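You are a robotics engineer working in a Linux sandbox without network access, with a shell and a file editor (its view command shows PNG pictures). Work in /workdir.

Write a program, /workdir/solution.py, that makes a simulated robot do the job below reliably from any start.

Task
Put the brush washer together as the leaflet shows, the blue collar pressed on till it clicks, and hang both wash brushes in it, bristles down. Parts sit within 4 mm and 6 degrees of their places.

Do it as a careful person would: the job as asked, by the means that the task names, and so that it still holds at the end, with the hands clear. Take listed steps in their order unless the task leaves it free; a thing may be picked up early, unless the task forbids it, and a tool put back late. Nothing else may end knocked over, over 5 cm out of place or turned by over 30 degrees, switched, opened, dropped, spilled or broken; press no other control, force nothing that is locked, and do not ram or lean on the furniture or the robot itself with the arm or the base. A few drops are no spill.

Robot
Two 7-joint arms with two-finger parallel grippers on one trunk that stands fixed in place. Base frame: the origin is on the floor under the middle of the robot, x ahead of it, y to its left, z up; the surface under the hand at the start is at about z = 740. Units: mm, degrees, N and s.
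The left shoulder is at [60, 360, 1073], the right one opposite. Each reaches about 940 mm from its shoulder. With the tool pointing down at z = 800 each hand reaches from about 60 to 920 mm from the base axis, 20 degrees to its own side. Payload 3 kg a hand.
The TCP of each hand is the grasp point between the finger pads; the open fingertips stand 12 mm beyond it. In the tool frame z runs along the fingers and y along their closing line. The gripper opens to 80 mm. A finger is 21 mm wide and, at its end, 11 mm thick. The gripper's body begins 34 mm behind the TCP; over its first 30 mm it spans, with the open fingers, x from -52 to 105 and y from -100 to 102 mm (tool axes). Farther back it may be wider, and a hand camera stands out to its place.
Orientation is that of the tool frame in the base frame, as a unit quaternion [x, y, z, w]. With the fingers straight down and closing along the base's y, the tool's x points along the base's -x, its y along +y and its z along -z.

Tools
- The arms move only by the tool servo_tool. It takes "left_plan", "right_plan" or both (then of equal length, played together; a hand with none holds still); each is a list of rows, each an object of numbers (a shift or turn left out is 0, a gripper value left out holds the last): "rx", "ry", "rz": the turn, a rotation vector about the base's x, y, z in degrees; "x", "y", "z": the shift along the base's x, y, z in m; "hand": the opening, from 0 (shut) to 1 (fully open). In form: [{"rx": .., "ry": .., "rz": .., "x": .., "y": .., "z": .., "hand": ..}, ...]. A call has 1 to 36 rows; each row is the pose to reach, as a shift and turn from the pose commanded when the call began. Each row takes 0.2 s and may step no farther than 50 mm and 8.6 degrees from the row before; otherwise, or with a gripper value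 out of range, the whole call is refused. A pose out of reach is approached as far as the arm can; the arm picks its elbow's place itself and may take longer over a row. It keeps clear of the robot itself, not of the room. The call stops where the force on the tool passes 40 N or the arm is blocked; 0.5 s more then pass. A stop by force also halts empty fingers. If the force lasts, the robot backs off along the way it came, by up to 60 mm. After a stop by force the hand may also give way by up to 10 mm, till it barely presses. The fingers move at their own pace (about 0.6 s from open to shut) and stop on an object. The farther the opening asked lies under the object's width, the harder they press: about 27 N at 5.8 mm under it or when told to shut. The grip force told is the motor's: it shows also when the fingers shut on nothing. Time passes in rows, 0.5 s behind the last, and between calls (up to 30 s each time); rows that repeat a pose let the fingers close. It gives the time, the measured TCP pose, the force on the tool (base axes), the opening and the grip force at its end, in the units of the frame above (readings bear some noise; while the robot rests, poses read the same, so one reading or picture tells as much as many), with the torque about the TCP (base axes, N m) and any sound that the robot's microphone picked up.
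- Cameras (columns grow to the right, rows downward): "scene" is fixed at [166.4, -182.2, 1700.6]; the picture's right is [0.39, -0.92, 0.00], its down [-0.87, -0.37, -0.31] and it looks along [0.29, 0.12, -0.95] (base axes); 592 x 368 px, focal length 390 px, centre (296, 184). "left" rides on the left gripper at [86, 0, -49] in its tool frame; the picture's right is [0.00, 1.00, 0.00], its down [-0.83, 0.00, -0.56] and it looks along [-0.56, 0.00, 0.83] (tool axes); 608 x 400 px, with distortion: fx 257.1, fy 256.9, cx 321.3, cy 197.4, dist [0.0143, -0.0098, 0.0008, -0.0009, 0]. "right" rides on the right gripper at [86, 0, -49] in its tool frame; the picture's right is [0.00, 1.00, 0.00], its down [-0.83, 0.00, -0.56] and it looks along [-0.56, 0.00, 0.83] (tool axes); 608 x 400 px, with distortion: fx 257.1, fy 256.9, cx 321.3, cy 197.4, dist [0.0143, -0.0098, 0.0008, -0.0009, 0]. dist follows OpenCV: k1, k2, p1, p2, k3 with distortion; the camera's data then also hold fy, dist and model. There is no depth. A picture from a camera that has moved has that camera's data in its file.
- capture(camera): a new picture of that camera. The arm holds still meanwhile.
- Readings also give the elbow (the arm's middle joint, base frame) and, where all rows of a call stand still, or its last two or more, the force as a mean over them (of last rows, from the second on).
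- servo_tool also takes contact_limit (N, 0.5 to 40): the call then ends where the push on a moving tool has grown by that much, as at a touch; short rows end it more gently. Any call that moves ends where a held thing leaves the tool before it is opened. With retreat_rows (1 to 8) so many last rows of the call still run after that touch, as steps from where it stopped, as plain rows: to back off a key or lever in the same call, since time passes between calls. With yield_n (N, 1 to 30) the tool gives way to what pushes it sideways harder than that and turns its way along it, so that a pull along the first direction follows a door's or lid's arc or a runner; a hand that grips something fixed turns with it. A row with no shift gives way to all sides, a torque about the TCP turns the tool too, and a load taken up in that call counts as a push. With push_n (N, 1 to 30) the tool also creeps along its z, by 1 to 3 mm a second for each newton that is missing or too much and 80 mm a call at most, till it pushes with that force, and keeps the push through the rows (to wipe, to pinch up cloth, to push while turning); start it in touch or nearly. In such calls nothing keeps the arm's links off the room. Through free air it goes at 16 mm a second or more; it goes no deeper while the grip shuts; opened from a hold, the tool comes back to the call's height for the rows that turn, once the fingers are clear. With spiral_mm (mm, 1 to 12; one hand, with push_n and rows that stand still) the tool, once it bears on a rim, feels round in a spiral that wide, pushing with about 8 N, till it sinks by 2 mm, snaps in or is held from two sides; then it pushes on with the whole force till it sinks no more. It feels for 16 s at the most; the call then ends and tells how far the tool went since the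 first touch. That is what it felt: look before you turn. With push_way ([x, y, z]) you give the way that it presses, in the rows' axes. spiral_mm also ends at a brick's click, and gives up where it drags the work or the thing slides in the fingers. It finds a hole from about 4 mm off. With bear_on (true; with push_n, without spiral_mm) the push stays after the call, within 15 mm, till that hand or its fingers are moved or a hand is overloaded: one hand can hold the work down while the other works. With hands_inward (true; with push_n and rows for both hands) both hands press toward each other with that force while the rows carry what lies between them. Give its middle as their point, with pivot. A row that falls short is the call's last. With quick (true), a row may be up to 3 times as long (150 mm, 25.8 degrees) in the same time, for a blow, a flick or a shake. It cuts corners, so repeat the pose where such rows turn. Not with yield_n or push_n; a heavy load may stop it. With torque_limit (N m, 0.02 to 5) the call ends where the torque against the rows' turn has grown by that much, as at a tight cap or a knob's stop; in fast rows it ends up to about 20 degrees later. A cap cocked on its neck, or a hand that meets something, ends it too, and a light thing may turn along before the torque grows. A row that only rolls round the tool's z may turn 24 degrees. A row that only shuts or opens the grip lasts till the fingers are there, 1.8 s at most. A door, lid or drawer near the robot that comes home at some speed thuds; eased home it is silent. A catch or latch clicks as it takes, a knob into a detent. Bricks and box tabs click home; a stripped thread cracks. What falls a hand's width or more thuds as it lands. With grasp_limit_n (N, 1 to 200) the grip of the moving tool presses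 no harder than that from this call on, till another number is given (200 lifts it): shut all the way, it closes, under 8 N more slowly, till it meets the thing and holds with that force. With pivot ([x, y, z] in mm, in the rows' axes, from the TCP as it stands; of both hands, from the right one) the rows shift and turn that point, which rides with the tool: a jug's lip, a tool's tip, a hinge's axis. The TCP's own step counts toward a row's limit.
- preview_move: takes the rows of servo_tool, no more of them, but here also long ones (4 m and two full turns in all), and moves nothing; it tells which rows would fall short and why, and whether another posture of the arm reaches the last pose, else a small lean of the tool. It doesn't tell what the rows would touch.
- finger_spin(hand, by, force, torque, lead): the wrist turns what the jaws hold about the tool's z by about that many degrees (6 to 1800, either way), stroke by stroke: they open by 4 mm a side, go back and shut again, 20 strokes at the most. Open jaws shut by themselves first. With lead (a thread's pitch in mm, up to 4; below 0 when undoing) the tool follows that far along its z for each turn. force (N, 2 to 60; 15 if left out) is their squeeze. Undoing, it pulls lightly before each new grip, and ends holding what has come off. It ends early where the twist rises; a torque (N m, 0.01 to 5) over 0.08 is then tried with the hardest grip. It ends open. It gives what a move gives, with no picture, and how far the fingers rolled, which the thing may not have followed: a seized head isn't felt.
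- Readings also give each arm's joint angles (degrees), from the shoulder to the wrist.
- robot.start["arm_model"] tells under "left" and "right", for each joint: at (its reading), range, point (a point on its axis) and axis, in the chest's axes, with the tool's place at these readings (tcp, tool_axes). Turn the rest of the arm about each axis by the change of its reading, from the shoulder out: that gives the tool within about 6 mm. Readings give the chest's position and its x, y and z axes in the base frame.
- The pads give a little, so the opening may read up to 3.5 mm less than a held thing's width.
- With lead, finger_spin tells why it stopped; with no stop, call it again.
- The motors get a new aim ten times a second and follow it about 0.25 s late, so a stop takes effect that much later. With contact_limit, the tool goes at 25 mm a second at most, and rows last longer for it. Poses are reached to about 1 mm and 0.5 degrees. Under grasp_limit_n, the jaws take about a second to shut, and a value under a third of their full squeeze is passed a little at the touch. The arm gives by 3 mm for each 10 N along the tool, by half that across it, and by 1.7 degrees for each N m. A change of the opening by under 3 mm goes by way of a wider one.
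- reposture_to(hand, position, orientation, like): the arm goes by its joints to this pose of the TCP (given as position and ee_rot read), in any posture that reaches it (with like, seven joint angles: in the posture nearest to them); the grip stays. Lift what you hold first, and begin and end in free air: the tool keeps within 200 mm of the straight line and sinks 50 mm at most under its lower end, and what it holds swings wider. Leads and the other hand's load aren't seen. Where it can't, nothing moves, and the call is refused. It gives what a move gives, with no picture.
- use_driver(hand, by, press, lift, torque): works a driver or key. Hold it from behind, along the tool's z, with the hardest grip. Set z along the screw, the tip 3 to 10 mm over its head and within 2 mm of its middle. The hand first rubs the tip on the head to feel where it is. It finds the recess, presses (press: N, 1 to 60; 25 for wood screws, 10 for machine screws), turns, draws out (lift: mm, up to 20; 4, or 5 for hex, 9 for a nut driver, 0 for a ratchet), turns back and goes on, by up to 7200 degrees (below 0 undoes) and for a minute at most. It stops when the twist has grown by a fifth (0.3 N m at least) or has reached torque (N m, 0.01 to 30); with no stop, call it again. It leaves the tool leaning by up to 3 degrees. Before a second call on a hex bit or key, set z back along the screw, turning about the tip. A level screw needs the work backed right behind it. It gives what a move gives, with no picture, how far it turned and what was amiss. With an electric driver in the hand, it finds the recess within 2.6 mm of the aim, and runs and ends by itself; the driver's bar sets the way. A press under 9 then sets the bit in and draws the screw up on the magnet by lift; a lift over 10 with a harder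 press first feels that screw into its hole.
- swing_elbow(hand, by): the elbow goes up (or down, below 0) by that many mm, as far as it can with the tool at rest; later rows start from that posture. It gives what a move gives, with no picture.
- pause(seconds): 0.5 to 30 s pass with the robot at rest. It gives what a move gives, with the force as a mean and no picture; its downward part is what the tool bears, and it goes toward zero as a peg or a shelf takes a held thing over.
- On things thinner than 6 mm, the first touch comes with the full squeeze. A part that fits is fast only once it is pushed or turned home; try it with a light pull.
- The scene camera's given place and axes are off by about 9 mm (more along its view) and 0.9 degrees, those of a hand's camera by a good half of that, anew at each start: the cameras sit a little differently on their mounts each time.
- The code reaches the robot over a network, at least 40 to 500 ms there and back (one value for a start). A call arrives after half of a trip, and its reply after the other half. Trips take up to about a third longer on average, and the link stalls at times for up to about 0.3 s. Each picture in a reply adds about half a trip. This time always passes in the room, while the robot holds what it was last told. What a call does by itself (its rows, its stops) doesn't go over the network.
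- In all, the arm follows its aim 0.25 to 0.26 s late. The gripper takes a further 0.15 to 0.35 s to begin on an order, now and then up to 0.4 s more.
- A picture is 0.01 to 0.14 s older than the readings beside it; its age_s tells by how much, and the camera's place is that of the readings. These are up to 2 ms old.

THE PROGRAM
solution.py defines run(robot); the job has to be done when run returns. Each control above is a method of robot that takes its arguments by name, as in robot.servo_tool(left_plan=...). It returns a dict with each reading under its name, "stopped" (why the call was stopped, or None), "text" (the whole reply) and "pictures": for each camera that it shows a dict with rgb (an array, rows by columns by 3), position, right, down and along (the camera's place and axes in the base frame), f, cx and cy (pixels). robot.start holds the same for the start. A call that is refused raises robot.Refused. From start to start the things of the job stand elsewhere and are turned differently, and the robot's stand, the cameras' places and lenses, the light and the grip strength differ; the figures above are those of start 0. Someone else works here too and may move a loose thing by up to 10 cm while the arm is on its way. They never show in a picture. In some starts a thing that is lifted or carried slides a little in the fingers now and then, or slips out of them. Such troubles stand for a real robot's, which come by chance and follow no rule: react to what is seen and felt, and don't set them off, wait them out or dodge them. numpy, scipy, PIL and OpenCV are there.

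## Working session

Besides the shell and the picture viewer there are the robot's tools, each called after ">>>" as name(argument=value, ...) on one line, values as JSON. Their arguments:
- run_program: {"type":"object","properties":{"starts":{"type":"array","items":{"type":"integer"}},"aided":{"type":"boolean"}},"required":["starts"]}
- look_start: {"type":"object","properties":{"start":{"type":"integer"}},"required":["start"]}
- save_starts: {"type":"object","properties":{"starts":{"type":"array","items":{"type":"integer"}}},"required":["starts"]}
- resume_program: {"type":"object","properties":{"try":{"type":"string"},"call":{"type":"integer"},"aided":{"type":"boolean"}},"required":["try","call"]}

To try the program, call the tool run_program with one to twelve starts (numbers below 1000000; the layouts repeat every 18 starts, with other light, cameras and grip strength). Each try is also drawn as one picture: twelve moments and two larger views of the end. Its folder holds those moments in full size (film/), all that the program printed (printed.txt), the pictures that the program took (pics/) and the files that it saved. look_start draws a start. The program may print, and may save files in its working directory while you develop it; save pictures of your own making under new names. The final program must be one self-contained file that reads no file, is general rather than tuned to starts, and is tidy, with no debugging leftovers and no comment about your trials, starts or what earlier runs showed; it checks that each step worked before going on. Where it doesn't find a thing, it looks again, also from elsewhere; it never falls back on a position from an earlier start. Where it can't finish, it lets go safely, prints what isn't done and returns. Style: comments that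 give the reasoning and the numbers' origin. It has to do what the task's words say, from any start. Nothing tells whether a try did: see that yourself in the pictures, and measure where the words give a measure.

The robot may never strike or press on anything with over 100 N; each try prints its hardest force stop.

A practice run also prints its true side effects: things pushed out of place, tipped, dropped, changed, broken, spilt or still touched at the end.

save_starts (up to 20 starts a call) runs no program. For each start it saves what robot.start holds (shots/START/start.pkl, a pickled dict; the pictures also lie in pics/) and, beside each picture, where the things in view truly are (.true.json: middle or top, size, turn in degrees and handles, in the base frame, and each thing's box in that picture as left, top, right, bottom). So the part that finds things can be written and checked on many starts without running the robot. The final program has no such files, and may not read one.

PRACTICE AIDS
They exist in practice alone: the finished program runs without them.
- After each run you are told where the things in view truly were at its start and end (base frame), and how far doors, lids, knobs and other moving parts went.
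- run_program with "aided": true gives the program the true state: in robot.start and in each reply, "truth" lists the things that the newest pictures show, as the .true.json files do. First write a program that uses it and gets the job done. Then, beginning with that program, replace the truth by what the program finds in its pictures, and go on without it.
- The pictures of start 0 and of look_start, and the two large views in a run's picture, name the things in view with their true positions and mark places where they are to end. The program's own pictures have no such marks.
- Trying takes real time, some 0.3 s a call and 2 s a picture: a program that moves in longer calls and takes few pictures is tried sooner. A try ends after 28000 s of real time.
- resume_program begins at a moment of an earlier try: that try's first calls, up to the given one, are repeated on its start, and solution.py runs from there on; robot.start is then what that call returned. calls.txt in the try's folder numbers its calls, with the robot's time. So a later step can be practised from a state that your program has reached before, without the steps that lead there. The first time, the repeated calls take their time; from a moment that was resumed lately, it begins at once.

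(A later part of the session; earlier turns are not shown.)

```bash
cd /workdir && ls -la . src dev runs && cat src/a_geom.py src/b_parts.py
```

```text
.:
total 60
drwxr-xr-x  8 agent agent  4096 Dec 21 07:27 .
drwxr-xr-x 22 root  root   4096 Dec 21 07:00 ..
drwxr-xr-x  2 agent agent  4096 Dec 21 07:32 dev
drwxr-xr-x  2 agent agent  4096 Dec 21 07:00 pics
drwxr-xr-x  8 agent agent  4096 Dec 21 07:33 runs
drwxr-xr-x 20 agent agent  4096 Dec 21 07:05 shots
-rw-r--r--  1 agent agent 20948 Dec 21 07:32 solution.py
drwxr-xr-x  2 agent agent  4096 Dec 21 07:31 src
drwxr-xr-x  3 agent agent  4096 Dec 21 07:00 start0

dev:
total 8272
drwxr-xr-x 2 agent agent    4096 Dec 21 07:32 .
drwxr-xr-x 8 agent agent    4096 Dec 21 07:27 ..
-rw-r--r-- 1 agent agent     967 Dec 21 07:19 D_pot.json
-rw-r--r-- 1 agent agent    2638 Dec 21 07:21 b.log
-rw-r--r-- 1 agent agent     668 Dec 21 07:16 crop.py
-rw-r--r-- 1 agent agent     336 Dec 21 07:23 hands.py
-rw-r--r-- 1 agent agent     196 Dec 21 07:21 l.log
-rw-r--r-- 1 agent agent    1818 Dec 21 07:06 lib0.py
-rw-r--r-- 1 agent agent     718 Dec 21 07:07 m.py
-rw-r--r-- 1 agent agent    4239 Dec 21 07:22 meas.py
-rw-r--r-- 1 agent agent    1197 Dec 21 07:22 meas_b.py
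-rw-r--r-- 1 agent agent     553 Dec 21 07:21 meas_f.py
-rw-r--r-- 1 agent agent    1153 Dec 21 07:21 meas_l.py
-rw-r--r-- 1 agent agent    1166 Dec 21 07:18 meas_pot.py
-rw-r--r-- 1 agent agent     770 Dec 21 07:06 mont.py
-rw-r--r-- 1 agent agent 2840722 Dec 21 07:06 mont0.png
-rw-r--r-- 1 agent agent 2867965 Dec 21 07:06 mont1.png
-rw-r--r-- 1 agent agent     600 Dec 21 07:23 nz.py
-rw-r--r-- 1 agent agent    1312 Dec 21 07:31 off.py
-rw-r--r-- 1 agent agent    1178 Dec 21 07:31 t1.py
-rw-r--r-- 1 agent agent 1563568 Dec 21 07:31 v.png
-rw-r--r-- 1 agent agent 1104104 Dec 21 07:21 v2.png
-rw-r--r-- 1 agent agent    2004 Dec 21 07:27 x_arm.py
-rw-r--r-- 1 agent agent    3892 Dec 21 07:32 x_phys.py

runs:
total 32
drwxr-xr-x 8 agent agent 4096 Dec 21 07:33 .
drwxr-xr-x 8 agent agent 4096 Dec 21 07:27 ..
drwxr-xr-x 3 agent agent 4096 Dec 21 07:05 002_start1
drwxr-xr-x 4 agent agent 4096 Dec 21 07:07 003_start0
drwxr-xr-x 4 agent agent 4096 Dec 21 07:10 004_start0
drwxr-xr-x 4 agent agent 4096 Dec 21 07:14 005_start0
drwxr-xr-x 4 agent agent 4096 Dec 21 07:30 006_start2
drwxr-xr-x 4 agent agent 4096 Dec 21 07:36 007_start0

src:
total 44
drwxr-xr-x 2 agent agent 4096 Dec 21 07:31 .
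drwxr-xr-x 8 agent agent 4096 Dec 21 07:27 ..
-rw-r--r-- 1 agent agent 8284 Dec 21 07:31 a_geom.py
-rw-r--r-- 1 agent agent 2601 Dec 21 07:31 b_parts.py
-rw-r--r-- 1 agent agent 9363 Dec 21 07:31 c_fit.py
-rw-r--r-- 1 agent agent 6768 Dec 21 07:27 d_arm.py
import numpy as np
import cv2
from scipy.linalg import block_diag
from scipy.spatial.transform import Rotation

# ------------------------------------------------------------------ geometry
# Lengths are in mm, angles in degrees. A pose is a 4 x 4 matrix.

X, Y, Z = np.eye(3)


def unit(v):
    v = np.asarray(v, float)
    return v / (np.linalg.norm(v, axis=-1, keepdims=True) + 1e-12)


def pose(R=None, p=(0, 0, 0)):
    T = np.eye(4)
    T[:3, :3] = np.eye(3) if R is None else R
    T[:3, 3] = p
    return T


def shift(*p):
    return pose(None, np.ravel(p))


def turn(axis, degrees):
    return pose(Rotation.from_rotvec(unit(axis) * degrees, degrees=True).as_matrix())


def inv(T):
    return pose(T[:3, :3].T, -T[:3, :3].T @ T[:3, 3])


def apply(T, P):
    return np.asarray(P, float) @ T[:3, :3].T + T[:3, 3]


def frame(z, x, p=(0, 0, 0)):
    """The pose with this z axis and its x axis as near to x as can be."""
    z = unit(z)
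    y = unit(np.cross(z, x))
    return pose(np.column_stack([np.cross(y, z), y, z]), p)


def rotvec(R):
    return Rotation.from_matrix(R[:3, :3]).as_rotvec(degrees=True)


def angle(a, b):
    return float(np.degrees(np.arccos(np.clip(unit(a) @ unit(b), -1, 1))))


def heading(degrees):
    return np.array([np.cos(np.radians(degrees)), np.sin(np.radians(degrees)), 0])


def bearing(v):
    return float(np.degrees(np.arctan2(v[1], v[0])))


def norm(v):
    return float(np.linalg.norm(v))


# ---------------------------------------------------------------- the solids
# A solid tells where a camera should see its edges (points, tangents and which
# of them face the eye) and where rays first meet it.

class Box:
    """A block from corner lo to corner hi, its edges rounded by `radius`."""

    def __init__(self, lo, hi, radius=0.0, step=4.0, creases=True, foot=True):
        self.lo, self.hi = np.array(lo, float), np.array(hi, float)
        self.radius, self.creases = radius, creases
        mid, half = (self.lo + self.hi) / 2, (self.hi - self.lo) / 2
        rows = []
        for a in range(3):
            t, b, c = np.eye(3)[[a, (a + 1) % 3, (a + 2) % 3]]
            for s in spaced(2 * half[a], step):
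                for n1 in (b, -b):
                    for n2 in (c, -c):
                        if foot or (n1 + n2)[2] >= 0:
                            rows.append([mid + t * half * (2 * s - 1) + (n1 + n2) * (half - radius), t, n1, n2])
        self.core, self.tangent, self.n1, self.n2 = np.array(rows).transpose(1, 0, 2)

    def edges(self, eye):
        sight = eye - self.core
        a, b = (sight * self.n1).sum(1), (sight * self.n2).sum(1)
        outline = (a > 0) != (b > 0)
        # On a rounded edge the outline lies where the surface is square to the sight line.
        out = np.where(outline[:, None], np.abs(b)[:, None] * self.n1 + np.abs(a)[:, None] * self.n2,
                       self.n1 + self.n2)
        return self.core + self.radius * unit(out), self.tangent, outline | (self.creases & (a > 0))

    def first_hit(self, eye, rays):
        with np.errstate(divide='ignore', invalid='ignore'):
            a, b = (self.lo + 0.6 * self.radius - eye) / rays, (self.hi - 0.6 * self.radius - eye) / rays
        near, far = np.minimum(a, b).max(1), np.maximum(a, b).min(1)
        return np.where((near < far) & (near > 0), near, np.inf)

    def distance(self, P):
        d = np.maximum(self.lo - P, P - self.hi)
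        return np.linalg.norm(np.maximum(d, 0), axis=1) + np.minimum(d.max(1), 0)


class Lathe:
    """A turned body round the z axis through `at`. The profile's (r, z) corners run
    counter-clockwise; those listed in `rings` show as lines even inside the outline."""

    def __init__(self, profile, rings=(), at=(0, 0, 0), step=4.0):
        self.profile, self.at = np.array(profile, float), np.array(at, float)
        d = np.roll(self.profile, -1, 0) - self.profile
        normal = unit(np.column_stack([d[:, 1], -d[:, 0]]))
        sides, circles = [], []
        for i, (r, z) in enumerate(self.profile):
            if normal[i, 0] > 1e-6:
                sides += [[r + s * d[i, 0], z + s * d[i, 1], *normal[i], sign]
                          for s in spaced(norm(d[i]), step) for sign in (1, -1)]
            if r > 0:
                circles += [[r, z, *normal[i - 1], *normal[i], 2 * np.pi * s, i in rings]
                            for s in spaced(2 * np.pi * r, min(step, r / 3))]
        self.sides, self.circles = np.reshape(sides, (-1, 5)).T, np.array(circles, float).T

    def edges(self, eye):
        eye = eye - self.at
        far, toward = np.hypot(eye[0], eye[1]) + 1e-9, np.arctan2(eye[1], eye[0])
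        r, z, nr, nz, sign = self.sides
        cosine = (r - nz * (eye[2] - z) / nr) / far
        a = toward + sign * np.arccos(np.clip(cosine, -1, 1))
        P = np.column_stack([r * np.cos(a), r * np.sin(a), z])
        T = np.column_stack([-nz * np.cos(a), -nz * np.sin(a), nr])
        r, z, nr1, nz1, nr2, nz2, a, ring = self.circles
        radial, up = far * np.cos(a - toward) - r, eye[2] - z
        front1, front2 = nr1 * radial + nz1 * up > 0, nr2 * radial + nz2 * up > 0
        return (np.vstack([P, np.column_stack([r * np.cos(a), r * np.sin(a), z])]) + self.at,
                np.vstack([T, np.column_stack([-np.sin(a), np.cos(a), 0 * a])]),
                np.r_[np.abs(cosine) < 0.97, (front1 != front2) | (front1 & (ring > 0))])

    def first_hit(self, eye, rays):
        eye = eye - self.at
        best = np.full(len(rays), np.inf)
        flat2, mixed, eye2 = (rays[:, :2] ** 2).sum(1), rays[:, :2] @ eye[:2], eye[:2] @ eye[:2]
        with np.errstate(divide='ignore', invalid='ignore'):
            for (r0, z0), (r1, z1) in zip(self.profile, np.roll(self.profile, -1, 0)):
                if abs(z1 - z0) < 1e-6:
                    t = (z0 - eye[2]) / rays[:, 2]
                    r2 = flat2 * t * t + 2 * mixed * t + eye2
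                    best = np.where((t > 0) & (t < best) & ((r2 - r0 * r0) * (r2 - r1 * r1) < 0), t, best)
                elif r0 + r1 > 0:
                    slope = (r1 - r0) / (z1 - z0)
                    k0, k1 = r0 + slope * (eye[2] - z0), slope * rays[:, 2]
                    a, b, c = flat2 - k1 * k1, mixed - k0 * k1, eye2 - k0 * k0
                    root = np.sqrt(b * b - a * c)
                    for t in ((-b - root) / a, (-b + root) / a):
                        z = eye[2] + t * rays[:, 2]
                        best = np.where((t > 0) & (t < best) & ((z - z0) * (z - z1) < 0), t, best)
        return best

    def distance(self, P):
        P = P - self.at
        Q = np.column_stack([np.hypot(P[:, 0], P[:, 1]), P[:, 2]])[:, None] - self.profile
        d = np.roll(self.profile, -1, 0) - self.profile
        along = np.clip((Q * d).sum(2) / (d * d).sum(1), 0, 1)
        gap = np.linalg.norm(Q - along[..., None] * d, axis=2).min(1)
        share = Q[..., 1] / (d[:, 1] + 1e-12)
        inside = ((share >= 0) & (share < 1) & (share * d[:, 0] > Q[..., 0])).sum(1) % 2
        return np.where(inside, -gap, gap)


class Line:
    """A closed line on a surface, such as the mouth of a hole; it hides nothing."""

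    def __init__(self, corners, normal=Z, step=4.0):
        corners = np.array(corners, float)
        rows = [[a + s * (b - a), unit(b - a)] for a, b in zip(corners, np.roll(corners, -1, 0))
                for s in spaced(norm(b - a), step)]
        (self.points, self.tangent), self.normal = np.array(rows).transpose(1, 0, 2), normal

    def edges(self, eye):
        return self.points, self.tangent, unit(eye - self.points) @ self.normal > 0.2

    def first_hit(self, eye, rays):
        return np.full(len(rays), np.inf)

    def distance(self, P):
        return np.full(len(P), np.inf)


def spaced(length, step):
    """Where to sample an edge, as fractions of it; corners are left out as they blur."""
    count = max(1, int(length / step))
    return (np.arange(count) + 1) / (count + 1)


def circle(x, y, z, r, count=20):
    r = r / np.cos(np.pi / count)       # the sides' middles then lie on the circle
    return [np.array([x, y, z]) + r * heading(a) for a in np.arange(count) * 360 / count]


def square(x, y, z, side):
    return [(x + a * side / 2, y + b * side / 2, z) for a, b in ((1, 1), (-1, 1), (-1, -1), (1, -1))]


# ----------------------------------------------------------------- the parts
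# All sizes were measured by fitting these shapes to close pictures from several sides.

BOARD_THICK = 10.7
PLATE_TOP, POT_FLOOR, POT_RIM = 7.5, 10.0, 76.3
SOCKET_X, SOCKET_TOP = 61.0, 47.5
POST_LENGTH = 131.0
BAR_THICK, CAP_TOP = 11.8, 25.6
HOLE_X = {'yellow': -44.0, 'green': -78.0}      # the leaflet hangs the yellow brush next to the post
SHOULDER = 99.3                                 # from a brush's tip to the step that it hangs by

BRUSH = [Lathe([(0, 0), (2.4, 7), (3.5, 14), (3.7, 27.3), (4.3, 59.4), (4.3, SHOULDER), (7, SHOULDER), (7, 131.5),
                (4.55, 135.5), (4.25, 160), (2.7, 186.7), (0, 188.7)], rings=(3, 4, 6), step=2.5)]

# Each part's z axis points up as it will sit in the washer.
SHAPES = {
    # Origin under the pot's middle, x toward the socket. The plate's lower edges drown in its shadow.
    'pot': [Box((-55, -55, 0), (78, 55, PLATE_TOP), 1.3, creases=False, foot=False),
            Lathe([(0, PLATE_TOP), (44, PLATE_TOP), (44, POT_RIM - 0.6), (43.4, POT_RIM), (41.4, POT_RIM),
                   (40.8, POT_RIM - 0.6), (40.8, POT_FLOOR), (0, POT_FLOOR)], rings=(5,)),
            Box((SOCKET_X - 9.3, -9.3, PLATE_TOP), (SOCKET_X + 9.3, 9.3, SOCKET_TOP), step=2.5, foot=False),
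            Line(square(SOCKET_X, 0, SOCKET_TOP, 10.55), step=2)],
    # Origin between its feet, which hide under the disc.
    'sieve': [Lathe([(0, 11), (38.5, 11), (38.5, 12.6), (2.5, 12.6), (2.5, 65), (5.3, 65), (6.3, 66), (6.3, 83),
                     (4.3, 85), (0, 85)], rings=(2,), step=2.5)],
    'collar': [Lathe([(44.5, 0), (47.8, 0), (47.8, 10.6), (46.8, 11.6), (29.5, 11.6), (29.5, 25.2), (26.3, 25.2),
                      (26.3, 8), (44.5, 8)], rings=(5, 6), step=3)],
    'post': [Box((-5, -5, 0), (5, 5, POST_LENGTH), 0.3, step=2.5)],
    # Origin in the mouth of the square hole under the cap, the arm along -x.
    'hanger': [Box((-90, -12, 0), (9.3, 12, BAR_THICK), step=3),
               Box((-9.2, -9.2, BAR_THICK), (9.2, 9.2, CAP_TOP), step=2.5, foot=False)]
    + [Line(circle(x, 0, BAR_THICK, 5.05)) for x in HOLE_X.values()],
    'yellow': BRUSH,
    'green': BRUSH,
    # Origin in the middle of its top, x across it and away from the robot.
    'board': [Line([(165, 240, 0), (-165, 240, 0), (-165, -240, 0), (165, -240, 0)], step=10)],
    # Origin under the middle of its lower edge, x away from the robot; the sheet leans back by 30 degrees.
    'leaflet': [Line([(0, -210, 5), (0, 210, 5), (150.5, 210, 265), (150.5, -210, 265)], (-0.87, 0, 0.5), step=10)],
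}
```

```bash
cd /workdir && cat src/c_fit.py src/d_arm.py
```

```text
# ------------------------------------------------- fitting shapes to pictures

def nudged(T, step):
    """T shifted by step[:3] and turned by step[3:] about its own axes."""
    return T @ pose(Rotation.from_rotvec(step[3:], degrees=True).as_matrix(), step[:3])


def offset(A, B):
    """The step that nudges A onto B."""
    D = inv(A) @ B
    return np.r_[D[:3, 3], rotvec(D)]


class Unknown:
    """A pose to be fitted, with what is known beforehand: a guess and its spread along and round its own axes."""

    def __init__(self, T, spread):
        self.T = T
        self.expect(spread)

    def expect(self, spread):
        self.guess, self.weight = self.T, np.diag(1 / np.array(spread, float) ** 2)


class Thing(Unknown):
    """A part, posed in the base frame or, while it is held, in its hand's tool frame."""

    def __init__(self, name, T, spread=(20, 20, 20, 15, 15, 15), hand=None):
        super().__init__(T, spread)
        self.name, self.solids, self.hand = name, SHAPES[name], hand

    def pose_in(self, view):
        return view.tools[self.hand] @ self.T if self.hand else self.T


class View:
    """A hand camera's picture. Its true place is the stated one, corrected by the fitted error of the
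    camera's mount and by this picture's own share of noise in the arm's readings."""

    def __init__(self, picture, hand, mount, tools, gaps):
        self.hand, self.mount, self.tools, self.gaps = hand, mount, tools, gaps
        self.stated = frame(picture['along'], picture['right'], picture['position'])
        self.noise = Unknown(np.eye(4), (0.15, 0.15, 0.15, 0.03, 0.03, 0.03))
        self.f = np.array([picture['f'], picture.get('fy', picture['f'])], float)
        self.centre = np.array([picture['cx'], picture['cy']], float)
        self.lens = np.array(picture.get('dist', np.zeros(5)), float)
        self.rgb = np.asarray(picture['rgb'], np.uint8)
        self.smooth = cv2.GaussianBlur(self.rgb.astype(np.float32), (0, 0), 0.7)
        self.size = np.array(self.rgb.shape[1::-1])
        self.open = np.ones(self.rgb.shape[:2], np.uint8)
        self.mask_hands()

    @property
    def T(self):
        return self.stated @ self.mount.T @ self.noise.T

    def project(self, P):
        """The pixels of points, and the points in the camera's frame."""
        C = apply(inv(self.T), P)
        x, y = (C[:, :2] / np.maximum(C[:, 2:], 1e-3)).T
        k1, k2, p1, p2, k3 = self.lens
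        r2 = np.minimum(x * x + y * y, 2.5)     # the lens formula folds back far outside the picture
        gain = 1 + r2 * (k1 + r2 * (k2 + r2 * k3))
        x, y = x * gain + 2 * p1 * x * y + p2 * (r2 + 2 * x * x), y * gain + p1 * (r2 + 2 * y * y) + 2 * p2 * x * y
        return np.column_stack([x, y]) * self.f + self.centre, C

    def mask_hands(self):
        """Marks where the hands hide the scene."""
        for hand, tool in self.tools.items():
            balls = hand_balls(self.gaps[hand])
            if hand == self.hand:
                balls = balls[balls[:, 0] < 30]
            pixels, C = self.project(apply(tool, balls[:, :3]))
            for (u, v), point, radius in zip(pixels, C, balls[:, 3]):
                if point[2] > radius + 15 and max(abs(u), abs(v)) < 2000:
                    reach = (radius + 1.5) * self.f[0] * norm(point) / point[2] ** 2 + 1
                    cv2.circle(self.open, (round(u), round(v)), round(reach), 0, -1)

    def shows(self, pixels, C, margin=5):
        inside = (C[:, 2] > 25) & (pixels > margin).all(1) & (pixels < self.size - margin).all(1)
        u, v = np.clip(pixels, 0, self.size - 1).astype(int).T
        return inside & (self.open[v, u] > 0)

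    def hidden(self, P, things):
        """Which points lie behind one of the things."""
        eye = self.T[:3, 3]
        far, rays = np.linalg.norm(P - eye, axis=1), unit(P - eye)
        behind = np.zeros(len(P), bool)
        for thing in things:
            back = inv(thing.pose_in(self))
            for solid in thing.solids:
                behind |= solid.first_hit(apply(back, eye), rays @ back[:3, :3].T) < far - 2.5
        return behind

    def outline(self, thing, others):
        """The thing's edges in sight: points in its own frame, their pixels and the normals there."""
        T = thing.pose_in(self)
        eye = apply(inv(T), self.T[:3, 3])
        local, tangent, facing = (np.concatenate(a) for a in zip(*(s.edges(eye) for s in thing.solids)))
        local, tangent = local[facing], tangent[facing]
        pixels, C = self.project(apply(T, local))
        keep = np.flatnonzero(self.shows(pixels, C))
        keep = keep[~self.hidden(apply(T, local[keep]), [thing] + [o for o in others if o is not thing])]
        along = unit(self.project(apply(T, local[keep] + 0.1 * tangent[keep]))[0] - pixels[keep])
        return local[keep], pixels[keep], along[:, ::-1] * (-1, 1)

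    def sample(self, pixels, image=None):
        pixels = pixels.astype(np.float32)
        return cv2.remap(self.smooth if image is None else image, pixels[..., 0], pixels[..., 1], cv2.INTER_CUBIC,
                         borderMode=cv2.BORDER_REPLICATE)

    def find_edges(self, pixels, normals, reach):
        """For each pixel the best edge within reach across it: how far off it lies, and how sure it is (0 to 1)."""
        s = np.arange(-np.ceil(reach) - 1, np.ceil(reach) + 1.1, 0.5)
        line = pixels[:, None] + s[:, None] * normals[:, None]
        aside = normals[:, None, ::-1] * (-1, 1)
        left, right = self.sample(line - aside), self.sample(line + aside)
        profile = (left + right + 2 * self.sample(line)) / 4
        slope = np.linalg.norm(profile[:, 2:] - profile[:, :-2], axis=2)
        crossing = np.linalg.norm(left - right, axis=2)[:, 2:-2] / 2       # an edge that runs another way
        s, before, at, after = s[2:-2], slope[:, :-2], slope[:, 1:-1], slope[:, 2:]
        peak = (at >= before) & (at > after) & (crossing < 0.6 * at + 1)
        best = (peak * np.sqrt(at) * np.exp(-0.5 * (s / reach) ** 2)).argmax(1)
        before, at, after, peak = (a[np.arange(len(best)), best] for a in (before, at, after, peak))
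        # Grain and the wood's figure give slopes of up to about 4 grey levels a pixel.
        return (s[best] + 0.25 * (before - after) / np.minimum(before - 2 * at + after, -1e-3) * peak,
                peak * np.clip((at - 3) / 10, 0, 1))


def fit(things, views, others=(), reaches=(6, 4, 3, 2, 1.5), mounts=False):
    """Moves the things' poses (and with `mounts` the cameras' too) till their edges lie on the pictures' edges.
    The search narrows through `reaches`, in pixels. `others` only hide things."""
    unknowns = list(things) + [view.noise for view in views] * mounts + list({v.mount for v in views}) * mounts
    column = {unknown: slice(6 * i, 6 * i + 6) for i, unknown in enumerate(unknowns)}
    for reach in reaches:
        blocks, gaps, sure = [], [], []
        for view in views:
            for thing in things:
                local, pixels, normals = view.outline(thing, list(things) + list(others))
                if len(local) == 0:
                    continue
                gap, strength = view.find_edges(pixels, normals, reach)
                T = inv(view.T) @ thing.pose_in(view)
                C = apply(T, local)
                # How each gap changes as its point moves in the camera's frame.
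                pull = np.column_stack([normals, -(normals * C[:, :2]).sum(1) / C[:, 2]]) * view.f[0] / C[:, 2:]
                J = np.zeros((len(local), 6 * len(unknowns)))
                own = pull @ T[:3, :3]
                J[:, column[thing]] = np.hstack([own, np.radians(np.cross(local, own))])
                if mounts:
                    J[:, column[view.mount]] = -np.hstack([pull, np.radians(np.cross(C, pull))])
                    if thing.hand != view.hand:
                        J[:, column[view.noise]] = J[:, column[view.mount]]
                blocks.append(J), gaps.append(gap), sure.append(strength)
        if not blocks:
            return
        J, gaps, sure = np.vstack(blocks), np.concatenate(gaps), np.concatenate(sure)
        prior = block_diag(*(unknown.weight for unknown in unknowns))
        drift = np.concatenate([offset(unknown.guess, unknown.T) for unknown in unknowns])
        step = np.zeros(len(drift))
        for width in reach * np.array([1, 0.6, 0.4, 0.3]):
            # Neighbouring points share their errors, so each counts as if good to 1 pixel only.
            weight = sure / (1 + ((gaps - J @ step) / width) ** 2) ** 2
            information = (J.T * weight) @ J + prior
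            step = np.linalg.solve(information, (J.T * weight) @ gaps - prior @ drift)
        for unknown in unknowns:
            unknown.T = nudged(unknown.T, step[column[unknown]])
    covariance = np.linalg.inv(information)
    for unknown in unknowns:
        unknown.doubt = covariance[column[unknown], column[unknown]]


def support(thing, views, others=()):
    """The share of the thing's edges in sight that the pictures bear out."""
    agree = []
    for view in views:
        _, pixels, normals = view.outline(thing, others)
        if len(pixels):
            gap, strength = view.find_edges(pixels, normals, 2)
            agree += list(np.minimum(1, 2 * strength) * np.exp(-0.5 * (gap / 0.8) ** 2))
    return float(np.sum(agree) / (len(agree) + 8))


# ------------------------------------------------------------------ the arms

DOWN = frame(-Z, -X)        # fingers straight down, camera toward the robot
MOUNT = frame((-0.5623, 0, 0.8269), Y, (86, 0, -48.7))      # the hand camera in the tool frame, as stated


def hand_balls(gap):
    """The hand as balls (x, y, z, radius) in the tool frame, from the stated sizes and its pictures."""
    balls = []
    for side in (1, -1):
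        for z, out, thick, wide in ((9, 3, 3, 7.5), (3, 3, 3, 7.5), (-4, 3, 3, 7.5), (9, 9, 3, 7.5), (3, 9.5, 3, 7.5),
                                    (-4, 10, 3, 7.5), (-11, 10, 4, 6.5), (-19, 15, 5, 5.5), (-28, 20, 6, 4.5)):
            balls += [(x, side * (gap / 2 + out), z, thick) for x in (-wide, 0, wide)]
    for y in np.linspace(-88, 88, 13):
        wide = 8 if abs(y) > 70 else 12
        balls += [(x, y, z, 14) for x, z in ((-wide + 2, -49), (wide - 2, -49), (-wide - 3, -72), (wide + 3, -72),
                                             (-wide - 6, -95), (wide + 6, -95))]
        balls.append((0, y, -112, 14))
    balls += [(x, y, z, 5) for x in (-47, -36) for y in (-11, 0, 11) for z in (-41, -55, -68)]     # the box at its back
    balls += [(89, y, -53, 17) for y in (-4, 4)] + [(x, 0, -52 - 0.47 * (95 - x), 8) for x in (35, 50, 65)]  # the camera
    balls += [(0, 0, -135, 48), (45, -45, -132, 28), (0, 0, -195, 55), (0, 0, -250, 55)]
    return np.array(balls, float)


class Chain:
    """One arm's joints, from robot.start['arm_model']."""

    EASY = np.array([5, -10, 0, 130, 0, 60, -45.0])         # a posture with the elbow up, as the arms start
    SPAN = np.array([70, 90, 45, 90, 130, 130, 350.0])      # how readily each joint may leave it

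    def __init__(self, model, chest):
        self.zero = np.array(model['at'], float)
        self.low, self.high = np.array(model['range'], float).T
        self.points = apply(chest, model['point'])
        self.axes = unit(np.array(model['axis']) @ chest[:3, :3].T)
        x, _, z = np.array(model['tool_axes'], float)
        self.tool = chest @ frame(z, x, model['tcp'])

    def forward(self, q):
        """For rows of joint angles: the tool's poses, and the joints' places and axes."""
        q = np.radians(np.atleast_2d(q) - self.zero)
        T, places, axes = np.tile(np.eye(4), (len(q), 1, 1)), [], []
        for i in range(7):
            places.append(T[:, :3, :3] @ self.points[i] + T[:, :3, 3])
            axes.append(T[:, :3, :3] @ self.axes[i])
            K = np.cross(np.eye(3), self.axes[i])
            R = np.eye(3) + np.sin(q[:, i, None, None]) * K + (1 - np.cos(q[:, i, None, None])) * (K @ K)
            joint = np.tile(np.eye(4), (len(q), 1, 1))
            joint[:, :3, :3], joint[:, :3, 3] = R, self.points[i] - R @ self.points[i]
            T = T @ joint
        return T @ self.tool, np.stack(places, 1), np.stack(axes, 1)

    def balls(self, q):
        """The arm's links between shoulder and wrist as balls, for each row of joint angles."""
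        _, at, axes = self.forward(q)
        bend = at[:, 3] + 82 * unit(np.cross(axes[:, 3], axes[:, 4])) * np.sign(
            ((at[:, 4] - at[:, 3]) * np.cross(axes[:, 3], axes[:, 4])).sum(1, keepdims=True))
        centres = [at[:, 1] + s * (at[:, 2] - at[:, 1]) for s in (0, 0.35, 0.7)] + [at[:, 3]]
        centres += [bend + s * (at[:, 4] - bend) for s in (0.25, 0.45, 0.65, 0.85, 1)]
        radii = np.broadcast_to(np.array([100, 80, 80, 100, 75, 70, 75, 80, 75.0])[:, None], (len(at), 9, 1))
        return np.concatenate([np.stack(centres, 1), radii], 2)

    def strain(self, q):
        """How awkward postures are, and its slope: far from the easy one, or near a joint's end."""
        under, over = np.maximum(self.low + 30 - q, 0) / 18, np.maximum(q - self.high + 30, 0) / 18
        away = (q - self.EASY) / self.SPAN
        return (away ** 2 + under ** 2 + over ** 2).sum(-1), 2 * away / self.SPAN + (over - under) / 9

    def solve(self, goals, seeds, relax=True):
        """Joint angles for each goal pose, starting from its seed, and their cost (inf if out of reach)."""
        goals, q = np.asarray(goals), np.array(seeds, float)
        for step in range(60 if relax else 12):
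            T, at, axes = self.forward(q)
            # Turns are weighed by a lever of 300 mm so that they compare with shifts.
            J = np.concatenate([np.cross(axes, T[:, None, :3, 3] - at) / 300, axes], 2).transpose(0, 2, 1)
            miss = np.hstack([(goals[:, :3, 3] - T[:, :3, 3]) / 300, Rotation.from_matrix(
                goals[:, :3, :3] @ T[:, :3, :3].transpose(0, 2, 1)).as_rotvec()])
            JJ = J @ J.transpose(0, 2, 1)
            back = J.transpose(0, 2, 1) @ np.linalg.inv(JJ + 1e-3 * np.eye(6))
            dq = np.degrees(back @ miss[..., None])[..., 0]
            if relax and step < 52:
                dq -= 150 * ((np.eye(7) - back @ J) @ self.strain(q)[1][..., None])[..., 0]
            dq /= np.maximum(1, np.abs(dq).max(1, keepdims=True) / 20)
            q = np.clip(q + dq, self.low + 6, self.high - 6)
        # Near a singular posture small corrections of the tool would take large joint moves.
        cost = self.strain(q)[0] + (0.15 / np.sqrt(np.linalg.eigvalsh(JJ)[:, 0] + 1e-9)) ** 2
        return q, np.where(np.linalg.norm(miss, axis=1) < 0.004, cost, np.inf)

    def postures(self, goals):
        """The easiest posture for each goal and its cost."""
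        seeds = np.array([self.EASY + (0, 0, 0, 0, a, 0, b) for a in (-50, 50) for b in (-110, 0, 110)])
        q, cost = self.solve(np.repeat(goals, len(seeds), 0), np.tile(seeds, (len(goals), 1)))
        q, cost = q.reshape(len(goals), -1, 7), cost.reshape(len(goals), -1)
        return q[np.arange(len(goals)), cost.argmin(1)], cost.min(1)


def between(A, B, share):
    """The pose so far along the straight way from A to B."""
    R = Rotation.from_rotvec(share * rotvec(B @ inv(A)), degrees=True).as_matrix() @ A[:3, :3]
    return pose(R, A[:3, 3] + share * (B[:3, 3] - A[:3, 3]))


def apart(A, B):
    return norm(A[:3, 3] - B[:3, 3]), norm(rotvec(A @ inv(B)))


def paced(way, step, swing=7.5):
    """Poses along a way, at most `step` mm and `swing` degrees apart, easing in and out."""
    lengths = [max(d / step, a / swing, 1e-6) for d, a in (apart(A, B) for A, B in zip(way, way[1:]))]
    marks = np.r_[0, np.cumsum(lengths)]
    count = int(np.ceil(marks[-1])) + (2 if marks[-1] > 0.3 else 0)
    speed = np.minimum(1, np.minimum(np.arange(count) + 1, count - np.arange(count)) / 3 + 0.17)
    index = np.interp(np.cumsum(speed) / speed.sum() * marks[-1], marks, np.arange(len(way)))
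    return [between(way[min(int(i), len(way) - 2)], way[min(int(i), len(way) - 2) + 1], i - min(int(i), len(way) - 2))
            for i in index]
```

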